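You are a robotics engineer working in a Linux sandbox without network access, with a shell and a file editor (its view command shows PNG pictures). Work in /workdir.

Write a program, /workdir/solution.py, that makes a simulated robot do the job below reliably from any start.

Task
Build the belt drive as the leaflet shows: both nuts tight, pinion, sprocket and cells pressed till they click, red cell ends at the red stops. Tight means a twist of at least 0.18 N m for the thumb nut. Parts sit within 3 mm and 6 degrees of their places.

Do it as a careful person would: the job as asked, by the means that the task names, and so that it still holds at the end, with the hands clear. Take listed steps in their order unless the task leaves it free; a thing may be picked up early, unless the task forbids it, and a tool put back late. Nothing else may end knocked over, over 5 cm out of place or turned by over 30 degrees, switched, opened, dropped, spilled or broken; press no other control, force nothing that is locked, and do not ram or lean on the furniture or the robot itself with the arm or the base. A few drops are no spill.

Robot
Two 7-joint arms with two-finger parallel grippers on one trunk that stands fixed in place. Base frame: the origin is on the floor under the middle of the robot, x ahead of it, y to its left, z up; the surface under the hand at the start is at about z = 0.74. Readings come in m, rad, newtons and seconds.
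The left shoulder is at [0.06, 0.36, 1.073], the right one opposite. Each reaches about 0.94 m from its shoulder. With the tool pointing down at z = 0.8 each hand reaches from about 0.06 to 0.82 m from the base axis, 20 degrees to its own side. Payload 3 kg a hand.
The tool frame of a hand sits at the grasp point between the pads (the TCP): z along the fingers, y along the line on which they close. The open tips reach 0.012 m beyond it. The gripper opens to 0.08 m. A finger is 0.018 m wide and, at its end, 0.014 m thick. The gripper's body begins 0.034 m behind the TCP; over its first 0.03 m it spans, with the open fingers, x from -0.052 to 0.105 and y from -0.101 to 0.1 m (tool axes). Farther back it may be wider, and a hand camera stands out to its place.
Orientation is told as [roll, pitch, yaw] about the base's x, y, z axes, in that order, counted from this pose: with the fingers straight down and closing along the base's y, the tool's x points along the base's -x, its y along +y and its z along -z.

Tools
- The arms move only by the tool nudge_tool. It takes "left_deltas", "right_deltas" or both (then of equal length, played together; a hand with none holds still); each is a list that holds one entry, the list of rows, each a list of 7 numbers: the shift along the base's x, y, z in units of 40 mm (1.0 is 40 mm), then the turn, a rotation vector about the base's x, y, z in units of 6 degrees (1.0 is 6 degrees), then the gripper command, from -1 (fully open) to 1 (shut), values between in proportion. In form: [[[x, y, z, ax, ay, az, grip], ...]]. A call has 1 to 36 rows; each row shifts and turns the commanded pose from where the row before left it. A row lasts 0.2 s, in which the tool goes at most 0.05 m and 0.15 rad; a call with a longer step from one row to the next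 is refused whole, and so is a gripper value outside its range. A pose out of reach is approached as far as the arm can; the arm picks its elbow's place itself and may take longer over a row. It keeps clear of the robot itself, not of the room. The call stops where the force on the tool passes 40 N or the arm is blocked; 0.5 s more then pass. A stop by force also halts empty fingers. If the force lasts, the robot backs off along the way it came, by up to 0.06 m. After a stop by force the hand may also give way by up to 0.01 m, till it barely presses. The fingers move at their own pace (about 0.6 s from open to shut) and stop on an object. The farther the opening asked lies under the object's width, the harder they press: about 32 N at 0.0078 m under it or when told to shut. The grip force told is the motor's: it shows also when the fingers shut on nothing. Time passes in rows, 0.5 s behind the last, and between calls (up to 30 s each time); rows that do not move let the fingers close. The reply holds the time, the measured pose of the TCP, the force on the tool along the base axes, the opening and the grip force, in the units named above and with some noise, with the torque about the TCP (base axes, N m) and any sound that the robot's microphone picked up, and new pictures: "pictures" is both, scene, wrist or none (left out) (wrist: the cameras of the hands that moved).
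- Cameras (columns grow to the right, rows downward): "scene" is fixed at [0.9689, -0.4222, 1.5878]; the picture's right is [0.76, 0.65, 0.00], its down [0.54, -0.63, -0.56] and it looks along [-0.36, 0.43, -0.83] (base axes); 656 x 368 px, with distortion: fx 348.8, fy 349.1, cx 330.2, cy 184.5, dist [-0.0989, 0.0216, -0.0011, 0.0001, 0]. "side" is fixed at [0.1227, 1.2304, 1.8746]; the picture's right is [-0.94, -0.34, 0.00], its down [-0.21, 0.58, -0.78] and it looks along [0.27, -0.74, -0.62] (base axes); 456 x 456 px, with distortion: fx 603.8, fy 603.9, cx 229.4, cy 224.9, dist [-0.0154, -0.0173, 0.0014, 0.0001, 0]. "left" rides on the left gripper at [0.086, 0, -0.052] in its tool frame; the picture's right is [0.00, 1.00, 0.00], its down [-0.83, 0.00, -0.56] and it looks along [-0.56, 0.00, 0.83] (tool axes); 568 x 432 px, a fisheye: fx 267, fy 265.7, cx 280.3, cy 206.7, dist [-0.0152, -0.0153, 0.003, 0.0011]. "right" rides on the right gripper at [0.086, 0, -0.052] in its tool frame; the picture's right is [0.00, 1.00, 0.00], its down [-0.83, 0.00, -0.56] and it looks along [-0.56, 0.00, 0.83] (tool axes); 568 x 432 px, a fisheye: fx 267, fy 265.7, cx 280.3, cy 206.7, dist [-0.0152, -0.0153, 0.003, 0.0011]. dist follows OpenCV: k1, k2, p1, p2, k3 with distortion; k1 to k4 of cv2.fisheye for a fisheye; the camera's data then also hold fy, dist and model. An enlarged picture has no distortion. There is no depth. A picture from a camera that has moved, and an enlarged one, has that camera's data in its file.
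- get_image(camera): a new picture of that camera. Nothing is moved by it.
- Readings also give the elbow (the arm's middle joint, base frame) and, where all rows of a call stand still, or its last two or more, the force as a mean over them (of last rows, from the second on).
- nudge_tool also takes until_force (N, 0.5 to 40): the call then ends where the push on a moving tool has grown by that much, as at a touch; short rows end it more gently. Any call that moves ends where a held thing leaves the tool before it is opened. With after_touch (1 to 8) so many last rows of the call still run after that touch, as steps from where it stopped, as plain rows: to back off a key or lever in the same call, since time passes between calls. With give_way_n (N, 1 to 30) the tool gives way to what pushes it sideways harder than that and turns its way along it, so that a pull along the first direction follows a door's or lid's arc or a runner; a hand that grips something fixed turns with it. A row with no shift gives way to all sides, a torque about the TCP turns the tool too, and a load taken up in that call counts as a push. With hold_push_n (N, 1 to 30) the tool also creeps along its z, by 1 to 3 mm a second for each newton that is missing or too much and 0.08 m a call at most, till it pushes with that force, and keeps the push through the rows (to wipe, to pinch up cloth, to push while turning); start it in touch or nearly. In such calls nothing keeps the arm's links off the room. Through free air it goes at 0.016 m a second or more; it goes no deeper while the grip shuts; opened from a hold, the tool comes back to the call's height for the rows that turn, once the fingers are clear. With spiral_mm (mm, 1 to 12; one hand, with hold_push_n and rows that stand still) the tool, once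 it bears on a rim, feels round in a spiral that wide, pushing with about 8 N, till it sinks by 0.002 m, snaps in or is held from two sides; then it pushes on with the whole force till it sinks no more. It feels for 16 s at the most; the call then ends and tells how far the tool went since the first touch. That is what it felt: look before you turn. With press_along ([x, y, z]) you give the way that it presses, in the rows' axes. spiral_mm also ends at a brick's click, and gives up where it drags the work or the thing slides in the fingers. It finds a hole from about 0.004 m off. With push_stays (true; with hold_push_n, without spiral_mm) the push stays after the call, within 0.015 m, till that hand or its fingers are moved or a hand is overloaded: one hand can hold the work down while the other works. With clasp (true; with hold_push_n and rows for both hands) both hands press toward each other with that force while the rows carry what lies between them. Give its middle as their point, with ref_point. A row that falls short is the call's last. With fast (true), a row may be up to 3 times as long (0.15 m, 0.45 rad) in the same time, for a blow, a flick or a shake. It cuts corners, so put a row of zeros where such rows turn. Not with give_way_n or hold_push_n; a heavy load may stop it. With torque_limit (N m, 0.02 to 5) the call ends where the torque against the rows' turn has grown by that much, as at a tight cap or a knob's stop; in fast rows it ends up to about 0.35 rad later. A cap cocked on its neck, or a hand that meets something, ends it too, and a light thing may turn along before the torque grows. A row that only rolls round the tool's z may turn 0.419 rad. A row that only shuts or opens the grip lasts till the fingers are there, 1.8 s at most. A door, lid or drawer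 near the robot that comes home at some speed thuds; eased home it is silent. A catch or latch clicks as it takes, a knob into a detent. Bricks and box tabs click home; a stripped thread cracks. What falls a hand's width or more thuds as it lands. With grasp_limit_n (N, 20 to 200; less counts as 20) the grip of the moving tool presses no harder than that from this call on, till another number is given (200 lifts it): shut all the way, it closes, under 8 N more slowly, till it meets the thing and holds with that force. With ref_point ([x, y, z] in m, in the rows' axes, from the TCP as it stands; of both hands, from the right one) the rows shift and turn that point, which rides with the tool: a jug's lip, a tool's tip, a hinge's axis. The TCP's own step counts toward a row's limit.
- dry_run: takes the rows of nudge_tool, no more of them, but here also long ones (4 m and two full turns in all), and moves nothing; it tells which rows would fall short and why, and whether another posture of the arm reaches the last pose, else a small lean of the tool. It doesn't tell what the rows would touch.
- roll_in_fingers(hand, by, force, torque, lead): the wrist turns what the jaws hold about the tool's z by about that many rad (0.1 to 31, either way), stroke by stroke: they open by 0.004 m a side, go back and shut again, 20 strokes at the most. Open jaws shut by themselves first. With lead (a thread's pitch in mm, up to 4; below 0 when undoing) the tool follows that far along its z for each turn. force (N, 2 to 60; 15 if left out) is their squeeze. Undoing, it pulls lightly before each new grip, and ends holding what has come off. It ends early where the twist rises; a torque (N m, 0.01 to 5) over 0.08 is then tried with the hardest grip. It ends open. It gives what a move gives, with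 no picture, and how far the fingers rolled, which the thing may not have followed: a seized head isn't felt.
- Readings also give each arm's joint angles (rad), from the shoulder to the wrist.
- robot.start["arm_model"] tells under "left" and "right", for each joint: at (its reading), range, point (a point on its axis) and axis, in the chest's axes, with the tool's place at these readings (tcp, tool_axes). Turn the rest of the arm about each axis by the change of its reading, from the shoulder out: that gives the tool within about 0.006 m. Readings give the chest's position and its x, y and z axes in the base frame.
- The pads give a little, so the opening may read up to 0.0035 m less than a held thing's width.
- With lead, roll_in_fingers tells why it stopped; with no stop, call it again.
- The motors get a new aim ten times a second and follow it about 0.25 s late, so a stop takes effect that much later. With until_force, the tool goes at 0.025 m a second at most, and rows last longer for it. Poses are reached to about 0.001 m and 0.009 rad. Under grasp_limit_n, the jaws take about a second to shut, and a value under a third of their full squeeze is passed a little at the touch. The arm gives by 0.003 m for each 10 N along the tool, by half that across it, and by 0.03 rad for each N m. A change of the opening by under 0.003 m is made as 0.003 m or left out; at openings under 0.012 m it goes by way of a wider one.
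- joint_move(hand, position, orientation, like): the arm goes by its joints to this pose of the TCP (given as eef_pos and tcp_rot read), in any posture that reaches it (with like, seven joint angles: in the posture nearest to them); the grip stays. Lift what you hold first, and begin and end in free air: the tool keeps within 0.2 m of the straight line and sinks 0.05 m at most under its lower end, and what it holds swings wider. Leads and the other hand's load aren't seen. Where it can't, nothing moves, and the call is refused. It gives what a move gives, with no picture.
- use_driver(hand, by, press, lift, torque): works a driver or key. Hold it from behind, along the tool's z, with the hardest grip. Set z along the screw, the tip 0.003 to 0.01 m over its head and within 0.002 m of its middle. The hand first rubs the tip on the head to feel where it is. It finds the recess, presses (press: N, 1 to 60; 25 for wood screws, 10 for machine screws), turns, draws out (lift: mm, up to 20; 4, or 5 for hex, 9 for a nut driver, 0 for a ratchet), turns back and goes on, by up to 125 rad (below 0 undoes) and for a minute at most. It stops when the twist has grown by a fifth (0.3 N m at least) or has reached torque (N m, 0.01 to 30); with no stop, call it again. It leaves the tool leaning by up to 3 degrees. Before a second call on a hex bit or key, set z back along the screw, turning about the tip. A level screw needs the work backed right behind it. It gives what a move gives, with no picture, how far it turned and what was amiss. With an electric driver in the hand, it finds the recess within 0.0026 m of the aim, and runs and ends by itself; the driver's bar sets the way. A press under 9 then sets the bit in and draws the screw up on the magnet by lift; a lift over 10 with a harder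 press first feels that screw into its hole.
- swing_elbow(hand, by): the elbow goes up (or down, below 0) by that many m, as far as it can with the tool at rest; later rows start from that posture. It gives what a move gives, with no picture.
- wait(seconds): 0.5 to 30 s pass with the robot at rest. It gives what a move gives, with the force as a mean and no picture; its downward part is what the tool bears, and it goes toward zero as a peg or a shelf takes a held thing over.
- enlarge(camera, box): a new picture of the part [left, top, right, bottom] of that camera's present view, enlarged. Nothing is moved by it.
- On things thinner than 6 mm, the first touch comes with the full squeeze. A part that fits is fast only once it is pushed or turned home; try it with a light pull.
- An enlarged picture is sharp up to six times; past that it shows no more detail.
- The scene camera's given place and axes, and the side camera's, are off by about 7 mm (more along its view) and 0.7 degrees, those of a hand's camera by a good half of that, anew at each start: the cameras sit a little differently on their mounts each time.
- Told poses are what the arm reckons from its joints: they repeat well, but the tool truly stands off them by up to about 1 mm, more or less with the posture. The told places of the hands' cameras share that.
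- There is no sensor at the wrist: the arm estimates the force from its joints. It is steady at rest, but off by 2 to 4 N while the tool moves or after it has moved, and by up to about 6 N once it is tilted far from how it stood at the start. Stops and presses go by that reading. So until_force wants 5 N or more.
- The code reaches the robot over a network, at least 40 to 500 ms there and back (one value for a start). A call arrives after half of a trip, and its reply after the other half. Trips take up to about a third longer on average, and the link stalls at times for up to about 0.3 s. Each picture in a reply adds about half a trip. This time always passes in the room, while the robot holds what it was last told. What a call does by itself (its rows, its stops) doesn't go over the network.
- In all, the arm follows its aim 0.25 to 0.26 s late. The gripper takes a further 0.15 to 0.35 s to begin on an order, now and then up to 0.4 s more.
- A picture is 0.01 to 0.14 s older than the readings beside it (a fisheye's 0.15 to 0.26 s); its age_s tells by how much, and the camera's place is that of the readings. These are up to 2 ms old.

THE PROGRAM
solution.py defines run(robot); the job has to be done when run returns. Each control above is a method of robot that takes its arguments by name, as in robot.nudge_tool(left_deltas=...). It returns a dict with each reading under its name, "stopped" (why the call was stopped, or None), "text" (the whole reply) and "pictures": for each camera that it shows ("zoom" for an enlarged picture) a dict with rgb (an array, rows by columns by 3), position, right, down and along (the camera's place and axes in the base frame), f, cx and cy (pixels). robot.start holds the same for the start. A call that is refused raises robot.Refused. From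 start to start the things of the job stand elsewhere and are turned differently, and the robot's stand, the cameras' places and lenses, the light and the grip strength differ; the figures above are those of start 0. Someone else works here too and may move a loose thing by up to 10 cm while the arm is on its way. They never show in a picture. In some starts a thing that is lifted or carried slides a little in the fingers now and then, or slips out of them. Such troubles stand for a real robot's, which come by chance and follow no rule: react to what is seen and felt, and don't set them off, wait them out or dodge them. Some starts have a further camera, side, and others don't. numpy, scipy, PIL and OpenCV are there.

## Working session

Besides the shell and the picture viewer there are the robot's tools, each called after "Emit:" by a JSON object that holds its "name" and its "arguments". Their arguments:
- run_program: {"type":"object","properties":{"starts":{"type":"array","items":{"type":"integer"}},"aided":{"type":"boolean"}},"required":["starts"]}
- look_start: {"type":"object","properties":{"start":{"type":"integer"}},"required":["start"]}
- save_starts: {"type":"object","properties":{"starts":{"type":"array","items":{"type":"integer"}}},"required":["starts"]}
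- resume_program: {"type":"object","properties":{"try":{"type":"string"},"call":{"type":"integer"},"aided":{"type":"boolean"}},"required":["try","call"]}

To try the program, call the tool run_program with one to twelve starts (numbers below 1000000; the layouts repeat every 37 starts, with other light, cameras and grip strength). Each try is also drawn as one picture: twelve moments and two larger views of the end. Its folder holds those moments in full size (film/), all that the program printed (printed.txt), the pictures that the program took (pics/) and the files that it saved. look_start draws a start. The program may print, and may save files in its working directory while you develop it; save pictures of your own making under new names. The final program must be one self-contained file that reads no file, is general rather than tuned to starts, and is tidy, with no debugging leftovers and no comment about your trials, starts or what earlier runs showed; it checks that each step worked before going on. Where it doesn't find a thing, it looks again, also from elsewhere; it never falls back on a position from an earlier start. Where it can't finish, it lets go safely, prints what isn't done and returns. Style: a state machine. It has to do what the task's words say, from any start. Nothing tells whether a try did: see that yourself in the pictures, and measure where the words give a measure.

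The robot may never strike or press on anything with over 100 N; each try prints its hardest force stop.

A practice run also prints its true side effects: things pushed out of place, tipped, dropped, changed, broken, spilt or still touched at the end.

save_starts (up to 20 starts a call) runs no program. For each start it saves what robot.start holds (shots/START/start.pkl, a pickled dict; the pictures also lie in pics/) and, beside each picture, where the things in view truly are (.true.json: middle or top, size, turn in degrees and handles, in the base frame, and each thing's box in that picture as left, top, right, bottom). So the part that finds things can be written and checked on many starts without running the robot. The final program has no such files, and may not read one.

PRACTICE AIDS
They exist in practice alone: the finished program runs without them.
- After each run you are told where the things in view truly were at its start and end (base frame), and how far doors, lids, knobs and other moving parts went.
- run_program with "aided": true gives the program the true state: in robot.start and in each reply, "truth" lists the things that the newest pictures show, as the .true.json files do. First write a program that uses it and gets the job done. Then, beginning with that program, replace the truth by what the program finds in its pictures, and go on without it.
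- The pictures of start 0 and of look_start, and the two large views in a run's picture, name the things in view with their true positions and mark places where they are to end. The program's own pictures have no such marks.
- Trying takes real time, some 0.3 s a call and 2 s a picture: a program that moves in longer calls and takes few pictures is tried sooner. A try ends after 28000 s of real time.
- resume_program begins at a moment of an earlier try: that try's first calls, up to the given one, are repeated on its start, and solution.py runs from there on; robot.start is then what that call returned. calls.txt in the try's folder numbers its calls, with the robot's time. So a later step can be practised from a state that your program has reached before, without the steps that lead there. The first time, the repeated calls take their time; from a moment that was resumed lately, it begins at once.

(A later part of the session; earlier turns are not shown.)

Emit:
{"name": "run_program", "arguments": {"starts": [259,260,261,262,263,264,265,266,267,268,269,270], "aided": true}}

```text
start 259: the program ran to its end; ended at 3197 s after 1567 calls; force stops 0; side effects: none; picture: runs/029_start259/film.png
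truly, at the start (base frame, m): can motor middle [0.558, 0.167, 0.771], turned 162.0 degrees; white bush middle [0.649, 0.286, 0.762], turned 85.0 degrees; white gear middle [0.701, -0.258, 0.757], turned -87.0 degrees; yellow bush middle [0.736, 0.08, 0.766], turned -179.0 degrees; yellow gear middle [0.799, -0.095, 0.757], turned -116.0 degrees; blue bush middle [0.773, 0.218, 0.77], turned -54.0 degrees; blue gear middle [0.518, -0.183, 0.763], turned -2.0 degrees; gear bridge middle [0.78, 0.043, 0.761], turned -90.0 degrees; motor pinion middle [0.595, 0.268, 0.762], turned -90.0 degrees; thumb nut middle [0.696, 0.224, 0.756], turned -13.0 degrees; thumb nut middle [0.769, 0.262, 0.756], turned 117.0 degrees; chain sprocket middle [0.564, -0.275, 0.756], turned -89.0 degrees; cell middle [0.877, -0.18, 0.747], turned 83.0 degrees; cell middle [0.82, -0.283, 0.756], turned 29.0 degrees; drive plate middle [0.658, 0.043, 0.792], turned -90.0 degrees; belt drive work board middle [0.68, 0.043, 0.751], turned -90.0 degrees
truly, at the end (base frame, m): can motor middle [0.684, 0.101, 0.774], turned 115.0 degrees; white bush middle [0.683, 0.069, 0.774], turned 86.0 degrees; white gear middle [0.683, 0.069, 0.795], turned -142.0 degrees; yellow bush middle [0.683, 0.037, 0.778], turned 180.0 degrees; yellow gear middle [0.744, 0.021, 0.757], turned -45.0 degrees; blue bush middle [0.683, 0.0, 0.782], turned -55.0 degrees; blue gear middle [0.683, 0.001, 0.82], turned 114.0 degrees; gear bridge middle [0.683, 0.042, 0.819], turned -90.0 degrees; motor pinion middle [0.684, 0.101, 0.791], turned -171.0 degrees; thumb nut middle [0.683, 0.13, 0.829], turned -43.0 degrees; thumb nut middle [0.639, -0.088, 0.756], turned 135.0 degrees; chain sprocket middle [0.683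, 0.001, 0.835], turned -88.0 degrees; cell middle [0.617, 0.081, 0.771], turned -90.0 degrees; cell middle [0.617, 0.005, 0.771], turned -90.0 degrees; blue t-shirt middle [0.783, -0.437, 0.775], its own corners (two of the hem, then the upper outer ends) [[0.705, -0.444, 0.745], [0.777, -0.434, 0.745], [0.834, -0.538, 0.745], [0.729, -0.361, 0.745]], the middle of its top edge [0.868, -0.461, 0.749], 20% lying open; laundry basket middle [0.78, -0.45, 0.78], turned -90.0 degrees
FAILED put the yellow gear on (85.7,-22.6,-4.0) t180
FAILED tighten the second nut (24.9,86.5,68.0) t0 (-19.4,-131.5,-5.0) t180

start 260: the program ran to its end; ended at 2668 s after 1204 calls; force stops 0; side effects: none; picture: runs/029_start260/film.png
truly, at the start (base frame, m): can motor middle [0.446, 0.143, 0.762], turned 44.0 degrees; white bush middle [0.69, 0.374, 0.762], turned -77.0 degrees; white gear middle [0.697, -0.25, 0.757], turned 52.0 degrees; yellow bush middle [0.842, 0.122, 0.757], turned -149.0 degrees; yellow gear middle [0.651, -0.11, 0.757], turned 47.0 degrees; blue bush middle [0.806, 0.27, 0.77], turned 100.0 degrees; blue gear middle [0.559, -0.123, 0.77], turned -117.0 degrees; gear bridge middle [0.78, 0.043, 0.761], turned -90.0 degrees; motor pinion middle [0.595, 0.268, 0.762], turned -90.0 degrees; thumb nut middle [0.838, 0.212, 0.747], turned 156.0 degrees; thumb nut middle [0.708, 0.264, 0.756], turned -76.0 degrees; chain sprocket middle [0.579, -0.265, 0.756], turned 81.0 degrees; cell middle [0.862, -0.145, 0.747], turned -83.0 degrees; cell middle [0.791, -0.294, 0.756], turned 154.0 degrees; drive plate middle [0.658, 0.043, 0.792], turned -90.0 degrees; belt drive work board middle [0.68, 0.043, 0.751], turned -90.0 degrees
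truly, at the end (base frame, m): can motor middle [0.144, 0.141, 0.06], turned 84.0 degrees; white bush middle [0.684, 0.068, 0.774], turned -79.0 degrees; white gear middle [0.658, 0.053, 0.769], turned 75.0 degrees; yellow bush middle [0.684, 0.036, 0.778], turned -135.0 degrees; yellow gear middle [0.684, 0.036, 0.803], turned 81.0 degrees; blue bush middle [0.683, 0.0, 0.782], turned 100.0 degrees; blue gear middle [0.684, 0.0, 0.82], turned 126.0 degrees; gear bridge middle [0.684, 0.042, 0.819], turned -90.0 degrees; motor pinion middle [0.595, 0.268, 0.762], turned -90.0 degrees; thumb nut middle [0.717, 0.053, 0.768], turned 153.0 degrees; thumb nut middle [0.684, 0.13, 0.829], turned -106.0 degrees; chain sprocket middle [0.684, 0.0, 0.835], turned 111.0 degrees; cell middle [0.618, 0.08, 0.771], turned -91.0 degrees; cell middle [0.617, 0.004, 0.771], turned -90.0 degrees; blue t-shirt middle [0.783, -0.437, 0.775], its own corners (two of the hem, then the upper outer ends) [[0.705, -0.444, 0.745], [0.777, -0.434, 0.745], [0.834, -0.538, 0.745], [0.729, -0.361, 0.745]], the middle of its top edge [0.868, -0.461, 0.749], 20% lying open; laundry basket middle [0.78, -0.45, 0.78], turned -90.0 degrees
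FAILED set the motor in its well (-514.1,97.8,-701.0) t90
FAILED put the white gear on (4.9,9.1,24.0) t53
FAILED tighten the second nut (57.9,10.1,7.0) t0 (25.9,87.1,68.0) t0

start 261: the program ran to its end; ended at 2038 s after 1160 calls; force stops 1, the hardest at 41 N; side effects: drive cell1 is still touched; picture: runs/029_start261/film.png
truly, at the start (base frame, m): can motor middle [0.453, 0.095, 0.762], turned 47.0 degrees; white bush middle [0.727, 0.301, 0.762], turned 155.0 degrees; white gear middle [0.514, -0.23, 0.753], turned 7.0 degrees; yellow bush middle [0.742, 0.074, 0.766], turned 50.0 degrees; yellow gear middle [0.819, -0.186, 0.757], turned 119.0 degrees; blue bush middle [0.772, 0.218, 0.77], turned -110.0 degrees; blue gear middle [0.622, -0.241, 0.77], turned 38.0 degrees; gear bridge middle [0.78, -0.007, 0.761], turned -90.0 degrees; motor pinion middle [0.595, 0.218, 0.762], turned -90.0 degrees; thumb nut middle [0.669, 0.171, 0.756], turned -83.0 degrees; thumb nut middle [0.822, 0.19, 0.756], turned 87.0 degrees; chain sprocket middle [0.545, -0.346, 0.756], turned -169.0 degrees; cell middle [0.72, -0.153, 0.756], turned 90.0 degrees; cell middle [0.719, -0.267, 0.756], turned 57.0 degrees; blue t-shirt middle [0.783, -0.487, 0.775], its own corners (two of the hem, then the upper outer ends) [[0.705, -0.494, 0.745], [0.777, -0.484, 0.745], [0.834, -0.588, 0.745], [0.729, -0.411, 0.745]], the middle of its top edge [0.868, -0.511, 0.749], 20% lying open; drive plate middle [0.658, -0.007, 0.792], turned -90.0 degrees
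truly, at the end (base frame, m): can motor middle [0.684, 0.052, 0.774], turned -125.0 degrees; white bush middle [0.684, 0.02, 0.774], turned 152.0 degrees; white gear middle [0.684, 0.02, 0.795], turned 135.0 degrees; yellow bush middle [0.684, -0.012, 0.778], turned 75.0 degrees; yellow gear middle [0.684, -0.012, 0.803], turned 175.0 degrees; blue bush middle [0.684, -0.048, 0.782], turned -113.0 degrees; blue gear middle [0.684, -0.048, 0.82], turned 65.0 degrees; gear bridge middle [0.684, -0.007, 0.819], turned -90.0 degrees; motor pinion middle [0.684, 0.052, 0.791], turned 177.0 degrees; thumb nut middle [0.684, 0.082, 0.829], turned -110.0 degrees; thumb nut middle [0.684, -0.094, 0.829], turned 153.0 degrees; chain sprocket middle [0.684, -0.048, 0.835], turned -169.0 degrees; cell middle [0.618, -0.044, 0.771], turned -90.0 degrees; cell middle [0.098, -0.038, 0.147], turned -74.0 degrees; blue t-shirt middle [0.783, -0.487, 0.775], its own corners (two of the hem, then the upper outer ends) [[0.705, -0.494, 0.745], [0.777, -0.484, 0.745], [0.834, -0.588, 0.745], [0.729, -0.411, 0.745]], the middle of its top edge [0.868, -0.511, 0.749], 20% lying open; laundry basket middle [0.78, -0.5, 0.78], turned -90.0 degrees
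FAILED press the second cell in (-39.9,-38.5,10.0) t4 (-559.9,-31.8,-614.0) t90

start 262: the program ran to its end; ended at 3448 s after 1572 calls; force stops 0; side effects: none; picture: runs/029_start262/film.png
truly, at the start (base frame, m): can motor middle [0.482, -0.075, 0.762], turned 168.0 degrees; white bush middle [0.771, 0.277, 0.762], turned -173.0 degrees; white gear middle [0.83, -0.274, 0.756], turned -12.0 degrees; yellow bush middle [0.815, 0.027, 0.766], turned -33.0 degrees; yellow gear middle [0.696, -0.212, 0.757], turned 25.0 degrees; blue bush middle [0.783, 0.186, 0.77], turned 51.0 degrees; blue gear middle [0.555, -0.225, 0.766], turned 76.0 degrees; gear bridge middle [0.78, -0.007, 0.761], turned -90.0 degrees; motor pinion middle [0.595, 0.218, 0.762], turned -90.0 degrees; thumb nut middle [0.824, 0.161, 0.756], turned 22.0 degrees; thumb nut middle [0.689, 0.203, 0.756], turned 139.0 degrees; chain sprocket middle [0.557, -0.318, 0.756], turned -68.0 degrees; cell middle [0.831, -0.217, 0.754], turned 180.0 degrees; cell middle [0.714, -0.331, 0.756], turned -68.0 degrees; drive plate middle [0.658, -0.007, 0.792], turned -90.0 degrees; belt drive work board middle [0.68, -0.007, 0.751], turned -90.0 degrees
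truly, at the end (base frame, m): can motor middle [0.684, 0.051, 0.774], turned -136.0 degrees; white bush middle [0.684, 0.02, 0.774], turned -176.0 degrees; white gear middle [0.656, -0.046, 0.769], turned 130.0 degrees; yellow bush middle [0.684, -0.013, 0.778], turned 98.0 degrees; yellow gear middle [0.684, -0.013, 0.803], turned 87.0 degrees; blue bush middle [0.684, -0.049, 0.782], turned 84.0 degrees; blue gear middle [0.684, -0.049, 0.82], turned 104.0 degrees; gear bridge middle [0.684, -0.007, 0.819], turned -90.0 degrees; motor pinion middle [0.684, 0.051, 0.791], turned -67.0 degrees; thumb nut middle [0.684, 0.081, 0.829], turned -10.0 degrees; thumb nut middle [0.046, 0.209, 0.053], turned -66.0 degrees; chain sprocket middle [0.586, -0.091, 0.757], turned -53.0 degrees; cell middle [0.618, 0.031, 0.771], turned -90.0 degrees; cell middle [0.618, -0.045, 0.771], turned -90.0 degrees; blue t-shirt middle [0.783, -0.487, 0.775], its own corners (two of the hem, then the upper outer ends) [[0.705, -0.494, 0.745], [0.777, -0.484, 0.745], [0.834, -0.588, 0.745], [0.729, -0.411, 0.745]], the middle of its top edge [0.868, -0.511, 0.749], 20% lying open; laundry basket middle [0.78, -0.5, 0.78], turned -90.0 degrees
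FAILED put the white gear on (2.3,10.9,8.0) t0
FAILED tighten the second nut (26.4,87.9,68.0) t0 (-611.5,216.6,-708.0) t0
FAILED press the sprocket on (-71.8,-84.0,-4.0) t177

start 263: the program ran to its end; ended at 2414 s after 1231 calls; force stops 0; side effects: none; picture: runs/029_start263/film.png
truly, at the start (base frame, m): can motor middle [0.561, 0.094, 0.771], turned -48.0 degrees; white bush middle [0.703, 0.312, 0.762], turned 151.0 degrees; white gear middle [0.831, -0.225, 0.755], turned 129.0 degrees; yellow bush middle [0.745, 0.157, 0.766], turned -8.0 degrees; yellow gear middle [0.816, -0.106, 0.757], turned 103.0 degrees; blue bush middle [0.843, 0.149, 0.761], turned -51.0 degrees; blue gear middle [0.539, -0.117, 0.766], turned 90.0 degrees; gear bridge middle [0.78, 0.043, 0.761], turned -90.0 degrees; motor pinion middle [0.595, 0.268, 0.762], turned -90.0 degrees; thumb nut middle [0.819, 0.209, 0.756], turned 177.0 degrees; thumb nut middle [0.742, 0.251, 0.756], turned 178.0 degrees; chain sprocket middle [0.569, -0.223, 0.756], turned -173.0 degrees; cell middle [0.699, -0.113, 0.756], turned -59.0 degrees; cell middle [0.758, -0.287, 0.756], turned -174.0 degrees; drive plate middle [0.658, 0.043, 0.792], turned -90.0 degrees; belt drive work board middle [0.68, 0.043, 0.751], turned -90.0 degrees
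truly, at the end (base frame, m): can motor middle [0.684, 0.102, 0.774], turned 35.0 degrees; white bush middle [0.683, 0.069, 0.774], turned -87.0 degrees; white gear middle [0.684, 0.069, 0.795], turned -75.0 degrees; yellow bush middle [0.684, 0.038, 0.778], turned -9.0 degrees; yellow gear middle [0.683, 0.038, 0.803], turned 122.0 degrees; blue bush middle [0.684, 0.001, 0.782], turned -52.0 degrees; blue gear middle [0.683, 0.001, 0.82], turned 144.0 degrees; gear bridge middle [0.684, 0.044, 0.819], turned -90.0 degrees; motor pinion middle [0.684, 0.102, 0.791], turned 169.0 degrees; thumb nut middle [0.684, 0.131, 0.829], turned 152.0 degrees; thumb nut middle [0.684, -0.045, 0.829], turned 39.0 degrees; chain sprocket middle [0.683, 0.001, 0.835], turned 143.0 degrees; cell middle [0.618, 0.005, 0.771], turned -90.0 degrees; cell middle [0.618, 0.081, 0.771], turned -90.0 degrees; blue t-shirt middle [0.783, -0.437, 0.775], its own corners (two of the hem, then the upper outer ends) [[0.705, -0.444, 0.745], [0.777, -0.434, 0.745], [0.834, -0.538, 0.745], [0.729, -0.361, 0.745]], the middle of its top edge [0.868, -0.461, 0.749], 20% lying open; laundry basket middle [0.78, -0.45, 0.78], turned -90.0 degrees

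start 264: the program ran to its end; ended at 1918 s after 1081 calls; force stops 0; side effects: none; picture: runs/029_start264/film.png
truly, at the start (base frame, m): can motor middle [0.494, 0.112, 0.762], turned 142.0 degrees; white bush middle [0.516, 0.329, 0.753], turned 104.0 degrees; white gear middle [0.671, -0.271, 0.757], turned 59.0 degrees; yellow bush middle [0.741, 0.175, 0.766], turned -178.0 degrees; yellow gear middle [0.671, -0.098, 0.761], turned -5.0 degrees; blue bush middle [0.662, 0.247, 0.77], turned -90.0 degrees; blue gear middle [0.512, -0.105, 0.762], turned 125.0 degrees; gear bridge middle [0.78, 0.043, 0.761], turned -90.0 degrees; motor pinion middle [0.595, 0.268, 0.762], turned -90.0 degrees; thumb nut middle [0.834, 0.15, 0.752], turned 99.0 degrees; thumb nut middle [0.833, 0.26, 0.751], turned 75.0 degrees; chain sprocket middle [0.595, -0.212, 0.764], turned -90.0 degrees; cell middle [0.848, -0.173, 0.747], turned -136.0 degrees; cell middle [0.714, -0.188, 0.756], turned 126.0 degrees; blue t-shirt middle [0.783, -0.437, 0.775], its own corners (two of the hem, then the upper outer ends) [[0.705, -0.444, 0.745], [0.777, -0.434, 0.745], [0.834, -0.538, 0.745], [0.729, -0.361, 0.745]], the middle of its top edge [0.868, -0.461, 0.749], 20% lying open; laundry basket middle [0.78, -0.45, 0.78], turned -90.0 degrees
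truly, at the end (base frame, m): can motor middle [0.683, 0.102, 0.774], turned -146.0 degrees; white bush middle [0.683, 0.07, 0.774], turned 105.0 degrees; white gear middle [0.684, 0.07, 0.795], turned -158.0 degrees; yellow bush middle [0.684, 0.038, 0.778], turned -178.0 degrees; yellow gear middle [0.684, 0.038, 0.803], turned -177.0 degrees; blue bush middle [0.683, 0.002, 0.782], turned -90.0 degrees; blue gear middle [0.684, 0.002, 0.82], turned 98.0 degrees; gear bridge middle [0.684, 0.044, 0.819], turned -90.0 degrees; motor pinion middle [0.683, 0.102, 0.791], turned 146.0 degrees; thumb nut middle [0.664, 0.05, 0.768], turned -17.0 degrees; thumb nut middle [0.683, 0.132, 0.829], turned 1.0 degrees; chain sprocket middle [0.684, 0.002, 0.835], turned -90.0 degrees; cell middle [0.617, 0.082, 0.771], turned -90.0 degrees; cell middle [0.618, 0.006, 0.771], turned -90.0 degrees; blue t-shirt middle [0.783, -0.437, 0.775], its own corners (two of the hem, then the upper outer ends) [[0.705, -0.444, 0.745], [0.777, -0.434, 0.745], [0.834, -0.538, 0.745], [0.729, -0.361, 0.745]], the middle of its top edge [0.868, -0.461, 0.749], 20% lying open; laundry basket middle [0.78, -0.45, 0.78], turned -90.0 degrees
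FAILED tighten the second nut (5.1,6.8,7.0) t0 (25.0,88.9,68.0) t0

start 265: the program ran to its end; ended at 2716 s after 1441 calls; force stops 0; side effects: none; picture: runs/029_start265/film.png
truly, at the start (base frame, m): can motor middle [0.516, 0.16, 0.762], turned -88.0 degrees; white bush middle [0.577, 0.349, 0.753], turned -41.0 degrees; white gear middle [0.803, -0.248, 0.757], turned -100.0 degrees; yellow bush middle [0.823, -0.01, 0.766], turned -102.0 degrees; yellow gear middle [0.68, -0.177, 0.765], turned -90.0 degrees; blue bush middle [0.692, 0.134, 0.77], turned 36.0 degrees; blue gear middle [0.595, -0.177, 0.774], turned -90.0 degrees; gear bridge middle [0.78, -0.007, 0.761], turned -90.0 degrees; motor pinion middle [0.595, 0.218, 0.762], turned -90.0 degrees; thumb nut middle [0.702, 0.176, 0.756], turned 102.0 degrees; thumb nut middle [0.805, 0.194, 0.756], turned -64.0 degrees; chain sprocket middle [0.526, -0.269, 0.754], turned -24.0 degrees; cell middle [0.691, -0.226, 0.756], turned 5.0 degrees; cell middle [0.725, -0.305, 0.756], turned -90.0 degrees; drive plate middle [0.658, -0.007, 0.792], turned -90.0 degrees; belt drive work board middle [0.68, -0.007, 0.751], turned -90.0 degrees
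truly, at the end (base frame, m): can motor middle [0.685, 0.051, 0.774], turned -3.0 degrees; white bush middle [0.684, 0.018, 0.774], turned -65.0 degrees; white gear middle [0.652, 0.033, 0.769], turned -22.0 degrees; yellow bush middle [0.683, -0.014, 0.778], turned 2.0 degrees; yellow gear middle [0.684, -0.014, 0.803], turned -87.0 degrees; blue bush middle [0.684, -0.049, 0.782], turned 35.0 degrees; blue gear middle [0.684, -0.049, 0.82], turned -90.0 degrees; gear bridge middle [0.683, -0.007, 0.819], turned -91.0 degrees; motor pinion middle [0.685, 0.051, 0.791], turned -156.0 degrees; thumb nut middle [0.685, 0.081, 0.829], turned 52.0 degrees; thumb nut middle [0.683, -0.095, 0.829], turned -90.0 degrees; chain sprocket middle [0.646, -0.018, 0.768], turned 158.0 degrees; cell middle [0.618, 0.031, 0.771], turned -91.0 degrees; cell middle [0.617, -0.045, 0.771], turned -91.0 degrees; blue t-shirt middle [0.783, -0.487, 0.775], its own corners (two of the hem, then the upper outer ends) [[0.705, -0.494, 0.745], [0.777, -0.484, 0.745], [0.834, -0.588, 0.745], [0.729, -0.411, 0.745]], the middle of its top edge [0.868, -0.511, 0.749], 20% lying open; laundry basket middle [0.78, -0.5, 0.78], turned -90.0 degrees
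FAILED put the white gear on (1.0,45.9,23.0) t49
FAILED press the sprocket on (-12.1,-11.1,7.0) t180

start 266: the program ran to its end; ended at 2435 s after 1269 calls; force stops 0; side effects: none; picture: runs/029_start266/film.png
truly, at the start (base frame, m): can motor middle [0.466, -0.072, 0.762], turned 145.0 degrees; white bush middle [0.541, 0.213, 0.762], turned -12.0 degrees; white gear middle [0.71, -0.288, 0.757], turned -178.0 degrees; yellow bush middle [0.739, -0.001, 0.766], turned 114.0 degrees; yellow gear middle [0.832, -0.174, 0.755], turned 180.0 degrees; blue bush middle [0.764, 0.073, 0.77], turned -50.0 degrees; blue gear middle [0.618, -0.254, 0.77], turned 2.0 degrees; gear bridge middle [0.78, -0.057, 0.761], turned -90.0 degrees; motor pinion middle [0.595, 0.168, 0.762], turned -90.0 degrees; thumb nut middle [0.811, 0.094, 0.756], turned 101.0 degrees; thumb nut middle [0.771, 0.168, 0.756], turned 150.0 degrees; chain sprocket middle [0.582, -0.374, 0.756], turned -19.0 degrees; cell middle [0.793, -0.259, 0.756], turned 86.0 degrees; cell middle [0.706, -0.35, 0.756], turned -10.0 degrees; drive plate middle [0.658, -0.057, 0.792], turned -90.0 degrees; belt drive work board middle [0.68, -0.057, 0.751], turned -90.0 degrees
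truly, at the end (base frame, m): can motor middle [0.683, 0.001, 0.774], turned 68.0 degrees; white bush middle [0.682, -0.031, 0.774], turned -74.0 degrees; white gear middle [0.682, -0.031, 0.795], turned 119.0 degrees; yellow bush middle [0.682, -0.064, 0.778], turned 111.0 degrees; yellow gear middle [0.682, -0.063, 0.803], turned 149.0 degrees; blue bush middle [0.682, -0.099, 0.782], turned -76.0 degrees; blue gear middle [0.744, -0.079, 0.762], turned 162.0 degrees; gear bridge middle [0.711, -0.058, 0.763], turned -90.0 degrees; motor pinion middle [0.683, 0.001, 0.791], turned -91.0 degrees; thumb nut middle [0.809, 0.093, 0.756], turned 100.0 degrees; thumb nut middle [0.77, 0.167, 0.756], turned 150.0 degrees; chain sprocket middle [0.578, -0.374, 0.756], turned -20.0 degrees; cell middle [0.616, -0.095, 0.771], turned -90.0 degrees; cell middle [0.616, -0.019, 0.771], turned -91.0 degrees; blue t-shirt middle [0.783, -0.537, 0.775], its own corners (two of the hem, then the upper outer ends) [[0.705, -0.544, 0.745], [0.777, -0.534, 0.745], [0.834, -0.638, 0.745], [0.729, -0.461, 0.745]], the middle of its top edge [0.868, -0.561, 0.749], 20% lying open; laundry basket middle [0.78, -0.55, 0.78], turned -90.0 degrees
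FAILED put the blue gear on (76.6,-22.1,3.0) t142
FAILED put the bridge on (52.6,-2.1,2.0) t180

start 267: the program ran to its end; ended at 3030 s after 1419 calls; force stops 0; side effects: drive cell0 on the floor; picture: runs/029_start267/film.png
truly, at the start (base frame, m): can motor middle [0.56, -0.093, 0.771], turned -125.0 degrees; white bush middle [0.729, 0.32, 0.762], turned -24.0 degrees; white gear middle [0.697, -0.31, 0.757], turned -72.0 degrees; yellow bush middle [0.841, -0.085, 0.757], turned 45.0 degrees; yellow gear middle [0.824, -0.232, 0.757], turned -54.0 degrees; blue bush middle [0.748, 0.114, 0.77], turned -38.0 degrees; blue gear middle [0.539, -0.187, 0.766], turned 33.0 degrees; gear bridge middle [0.78, -0.007, 0.761], turned -90.0 degrees; motor pinion middle [0.595, 0.218, 0.762], turned -90.0 degrees; thumb nut middle [0.817, 0.18, 0.756], turned -84.0 degrees; thumb nut middle [0.687, 0.222, 0.756], turned -10.0 degrees; chain sprocket middle [0.575, -0.315, 0.756], turned 78.0 degrees; cell middle [0.724, -0.172, 0.756], turned 53.0 degrees; cell middle [0.808, -0.333, 0.756], turned -74.0 degrees; drive plate middle [0.658, -0.007, 0.792], turned -90.0 degrees; belt drive work board middle [0.68, -0.007, 0.751], turned -90.0 degrees
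truly, at the end (base frame, m): can motor middle [0.685, 0.052, 0.774], turned -57.0 degrees; white gear middle [0.684, 0.02, 0.795], turned 57.0 degrees; yellow bush middle [0.684, -0.012, 0.778], turned -171.0 degrees; yellow gear middle [0.684, -0.012, 0.803], turned -116.0 degrees; blue bush middle [0.684, -0.048, 0.782], turned -39.0 degrees; blue gear middle [0.848, -0.057, 0.753], turned -173.0 degrees; gear bridge middle [0.684, -0.006, 0.819], turned -90.0 degrees; motor pinion middle [0.685, 0.052, 0.791], turned 129.0 degrees; thumb nut middle [0.684, 0.082, 0.829], turned -108.0 degrees; thumb nut middle [0.684, -0.094, 0.829], turned -174.0 degrees; chain sprocket middle [0.685, -0.047, 0.829], turned 109.0 degrees; cell middle [0.008, 0.348, 0.007], turned 149.0 degrees; cell middle [0.618, -0.044, 0.771], turned -90.0 degrees; blue t-shirt middle [0.783, -0.487, 0.775], its own corners (two of the hem, then the upper outer ends) [[0.705, -0.494, 0.745], [0.777, -0.484, 0.745], [0.834, -0.588, 0.745], [0.729, -0.411, 0.745]], the middle of its top edge [0.868, -0.511, 0.749], 20% lying open; laundry basket middle [0.78, -0.5, 0.78], turned -90.0 degrees
FAILED press the second cell in (-650.6,353.3,-754.0) t171 (-39.9,-38.6,10.0) t1

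start 268: the program ran to its end; ended at 4650 s after 1736 calls; force stops 0; side effects: none; picture: runs/029_start268/film.png
truly, at the start (base frame, m): can motor middle [0.498, -0.047, 0.754], turned -92.0 degrees; white bush middle [0.793, 0.237, 0.762], turned -19.0 degrees; white gear middle [0.658, -0.339, 0.757], turned -107.0 degrees; yellow bush middle [0.715, 0.143, 0.766], turned -72.0 degrees; yellow gear middle [0.68, -0.227, 0.765], turned -90.0 degrees; blue bush middle [0.818, -0.088, 0.77], turned -86.0 degrees; blue gear middle [0.524, -0.203, 0.764], turned -83.0 degrees; gear bridge middle [0.78, -0.057, 0.761], turned -90.0 degrees; motor pinion middle [0.595, 0.168, 0.762], turned -90.0 degrees; thumb nut middle [0.754, 0.077, 0.756], turned -132.0 degrees; thumb nut middle [0.837, 0.137, 0.747], turned -78.0 degrees; chain sprocket middle [0.553, -0.327, 0.756], turned 154.0 degrees; cell middle [0.735, -0.203, 0.756], turned 65.0 degrees; cell middle [0.809, -0.383, 0.756], turned -14.0 degrees; drive plate middle [0.658, -0.057, 0.792], turned -90.0 degrees; belt drive work board middle [0.68, -0.057, 0.751], turned -90.0 degrees
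truly, at the end (base frame, m): can motor middle [0.683, 0.001, 0.774], turned -27.0 degrees; white bush middle [0.695, 0.039, 0.774], turned 4.0 degrees; white gear middle [0.658, -0.339, 0.757], turned -107.0 degrees; yellow bush middle [0.683, -0.062, 0.778], turned -71.0 degrees; yellow gear middle [0.683, -0.063, 0.803], turned -79.0 degrees; blue bush middle [0.683, -0.098, 0.782], turned -129.0 degrees; blue gear middle [0.473, -0.066, 0.753], turned 116.0 degrees; gear bridge middle [0.683, -0.057, 0.819], turned -90.0 degrees; motor pinion middle [0.674, 0.021, 0.769], turned 41.0 degrees; thumb nut middle [0.706, 0.014, 0.768], turned -135.0 degrees; thumb nut middle [0.684, 0.032, 0.829], turned 139.0 degrees; chain sprocket middle [0.553, -0.327, 0.756], turned 154.0 degrees; cell middle [0.617, -0.094, 0.771], turned -90.0 degrees; cell middle [0.618, -0.018, 0.771], turned -91.0 degrees; blue t-shirt middle [0.783, -0.537, 0.775], its own corners (two of the hem, then the upper outer ends) [[0.705, -0.544, 0.745], [0.777, -0.534, 0.745], [0.834, -0.638, 0.745], [0.729, -0.461, 0.745]], the middle of its top edge [0.868, -0.561, 0.749], 20% lying open; laundry basket middle [0.78, -0.55, 0.78], turned -90.0 degrees
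FAILED press the pinion on (17.0,77.6,7.0) t90
FAILED put the white bush on (38.0,95.6,13.0) t0
FAILED put the blue gear on (-185.0,-9.5,-8.0) t130
FAILED tighten the second nut (48.0,70.6,7.0) t0 (26.0,88.6,68.0) t0

start 269: the program ran to its end; ended at 2893 s after 1313 calls; force stops 7, the hardest at 46 N; side effects: drive cell0 on the floor; picture: runs/029_start269/film.png
truly, at the start (base frame, m): can motor middle [0.489, 0.12, 0.762], turned -6.0 degrees; white bush middle [0.611, 0.25, 0.762], turned 115.0 degrees; white gear middle [0.68, -0.312, 0.765], turned -90.0 degrees; yellow bush middle [0.665, 0.079, 0.766], turned -102.0 degrees; yellow gear middle [0.68, -0.227, 0.765], turned -90.0 degrees; blue bush middle [0.794, 0.158, 0.77], turned -58.0 degrees; blue gear middle [0.542, -0.221, 0.766], turned 123.0 degrees; gear bridge middle [0.78, -0.057, 0.761], turned -90.0 degrees; motor pinion middle [0.595, 0.168, 0.762], turned -90.0 degrees; thumb nut middle [0.776, 0.104, 0.756], turned -100.0 degrees; thumb nut middle [0.84, 0.101, 0.747], turned 144.0 degrees; chain sprocket middle [0.579, -0.352, 0.756], turned -45.0 degrees; cell middle [0.798, -0.276, 0.756], turned -38.0 degrees; cell middle [0.667, -0.37, 0.756], turned 20.0 degrees; drive plate middle [0.658, -0.057, 0.792], turned -90.0 degrees; belt drive work board middle [0.68, -0.057, 0.751], turned -90.0 degrees
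truly, at the end (base frame, m): can motor middle [0.759, -0.11, 0.785], turned -66.0 degrees; white bush middle [0.731, -0.094, 0.787], turned -5.0 degrees; white gear middle [0.639, -0.024, 0.757], turned 69.0 degrees; yellow bush middle [0.703, -0.079, 0.792], turned -162.0 degrees; yellow gear middle [0.637, -0.091, 0.757], turned -131.0 degrees; blue bush middle [0.732, -0.04, 0.777], turned 63.0 degrees; blue gear middle [0.526, -0.229, 0.766], turned 123.0 degrees; gear bridge middle [0.807, -0.031, 0.752], turned -86.0 degrees; motor pinion middle [0.76, -0.109, 0.802], turned 34.0 degrees; thumb nut middle [0.759, 0.098, 0.756], turned -100.0 degrees; thumb nut middle [0.84, 0.101, 0.747], turned 144.0 degrees; chain sprocket middle [0.564, -0.36, 0.756], turned -45.0 degrees; cell middle [0.479, -0.599, 0.007], turned 6.0 degrees; cell middle [0.706, -0.006, 0.782], turned 150.0 degrees; blue t-shirt middle [0.783, -0.537, 0.775], its own corners (two of the hem, then the upper outer ends) [[0.705, -0.544, 0.745], [0.777, -0.534, 0.745], [0.834, -0.638, 0.745], [0.729, -0.461, 0.745]], the middle of its top edge [0.868, -0.561, 0.749], 20% lying open; laundry basket middle [0.78, -0.55, 0.78], turned -90.0 degrees
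FAILED press the second cell in (-179.5,-542.2,-754.0) t60 (-40.2,-38.3,10.0) t66
FAILED put the blue bush on (165.8,-27.4,9.0) t85
FAILED put the white gear on (25.9,34.6,-4.0) t180
FAILED put the yellow gear on (-21.2,-34.3,-4.0) t0
FAILED put the bridge on (148.8,25.6,-9.0) t3

start 270: the program ran to its end; ended at 2686 s after 1245 calls; force stops 0; side effects: none; picture: runs/029_start270/film.png
truly, at the start (base frame, m): can motor middle [0.445, 0.042, 0.762], turned -15.0 degrees; white bush middle [0.749, 0.351, 0.762], turned 34.0 degrees; white gear middle [0.657, -0.191, 0.761], turned -96.0 degrees; yellow bush middle [0.683, 0.229, 0.766], turned -40.0 degrees; yellow gear middle [0.64, -0.118, 0.757], turned -29.0 degrees; blue bush middle [0.74, 0.133, 0.77], turned -105.0 degrees; blue gear middle [0.526, -0.183, 0.764], turned -83.0 degrees; gear bridge middle [0.78, 0.043, 0.761], turned -90.0 degrees; motor pinion middle [0.595, 0.268, 0.762], turned -90.0 degrees; thumb nut middle [0.73, 0.208, 0.756], turned -90.0 degrees; thumb nut middle [0.716, 0.265, 0.756], turned -15.0 degrees; chain sprocket middle [0.581, -0.284, 0.756], turned 180.0 degrees; cell middle [0.853, -0.11, 0.747], turned -69.0 degrees; cell middle [0.804, -0.257, 0.756], turned -113.0 degrees; drive plate middle [0.658, 0.043, 0.792], turned -90.0 degrees; belt drive work board middle [0.68, 0.043, 0.751], turned -90.0 degrees
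truly, at the end (base frame, m): can motor middle [0.185, -0.054, 0.06], turned -142.0 degrees; white bush middle [0.684, 0.068, 0.774], turned 2.0 degrees; white gear middle [0.684, 0.068, 0.795], turned -51.0 degrees; yellow bush middle [0.683, 0.036, 0.778], turned -40.0 degrees; yellow gear middle [0.684, 0.036, 0.803], turned 14.0 degrees; blue bush middle [0.683, 0.0, 0.782], turned -102.0 degrees; blue gear middle [0.683, 0.0, 0.82], turned 65.0 degrees; gear bridge middle [0.684, 0.042, 0.819], turned -90.0 degrees; motor pinion middle [0.595, 0.268, 0.762], turned -90.0 degrees; thumb nut middle [0.684, 0.13, 0.829], turned -121.0 degrees; thumb nut middle [0.683, -0.046, 0.829], turned 27.0 degrees; chain sprocket middle [0.683, 0.0, 0.835], turned -155.0 degrees; cell middle [0.618, 0.08, 0.771], turned -91.0 degrees; cell middle [0.617, 0.004, 0.771], turned -90.0 degrees; blue t-shirt middle [0.782, -0.437, 0.775], its own corners (two of the hem, then the upper outer ends) [[0.705, -0.444, 0.745], [0.777, -0.435, 0.745], [0.833, -0.538, 0.745], [0.728, -0.362, 0.745]], the middle of its top edge [0.868, -0.461, 0.749], 20% lying open; laundry basket middle [0.78, -0.45, 0.78], turned -90.0 degrees
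FAILED set the motor in its well (-472.8,-97.5,-701.0) t90
```

```bash
cd /workdir; ls; ls dev; wc -l src/*; ls runs | tail -20
```

```text
dev
pics
runs
shots
solution.py
src
start0
__pycache__
bench.py
benches.pkl
build.py
calls.py
collect.py
core.py
data.py
dbg.py
dbg2.py
e1.py
e2.py
e3.py
e4.py
e5.py
e6.py
e7.py
e8.py
ed.py
exp1.py
final_a.py
fr.py
full.py
inhand_new.py
kin.py
logs.py
meas.py
mk.sh
mk_inhand.py
mont.py
ortho.py
parts_meas.py
plate_meas.py
pm.py
rec.py
refurnish.py
replay.py
resurvey.py
smoke.py
surv.py
t157.py
t_21.py
t_21b.py
t_21c.py
t_21d.py
t_253.py
t_255.py
t_all.py
t_brute.py
t_cal.py
t_cal2.py
t_cal3.py
t_cal4.py
t_cand.py
t_cast.py
t_col.py
t_d.py
t_f.py
t_f2.py
t_fix.py
t_i.py
t_inhand.py
t_inhand2.py
t_inhand3.py
t_leaf.py
t_leaf2.py
t_lift.py
t_look.py
t_map.py
t_motor.py
t_moved.py
t_odds.py
t_plan.py
t_prof.py
t_push.py
t_search.py
t_sh.py
t_slips.py
t_tight.py
t_top.py
t_w2.py
t_white.py
t_x.py
truth.py
v_cr.py
xl.py
    20 src/00_head.py
   185 src/10_geometry.py
   208 src/20_kit.py
   175 src/30_camera.py
    91 src/40_fit.py
   159 src/45_search.py
   219 src/50_arm.py
    53 src/53_relief.py
   245 src/55_bench.py
   298 src/60_plan.py
   110 src/65_pilot.py
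   417 src/70_job.py
  2180 total
028_start250
028_start251
028_start252
028_start253
028_start254
028_start255
028_start256
028_start257
029_start259
029_start260
029_start261
029_start262
029_start263
029_start264
029_start265
029_start266
029_start267
029_start268
029_start269
029_start270
```

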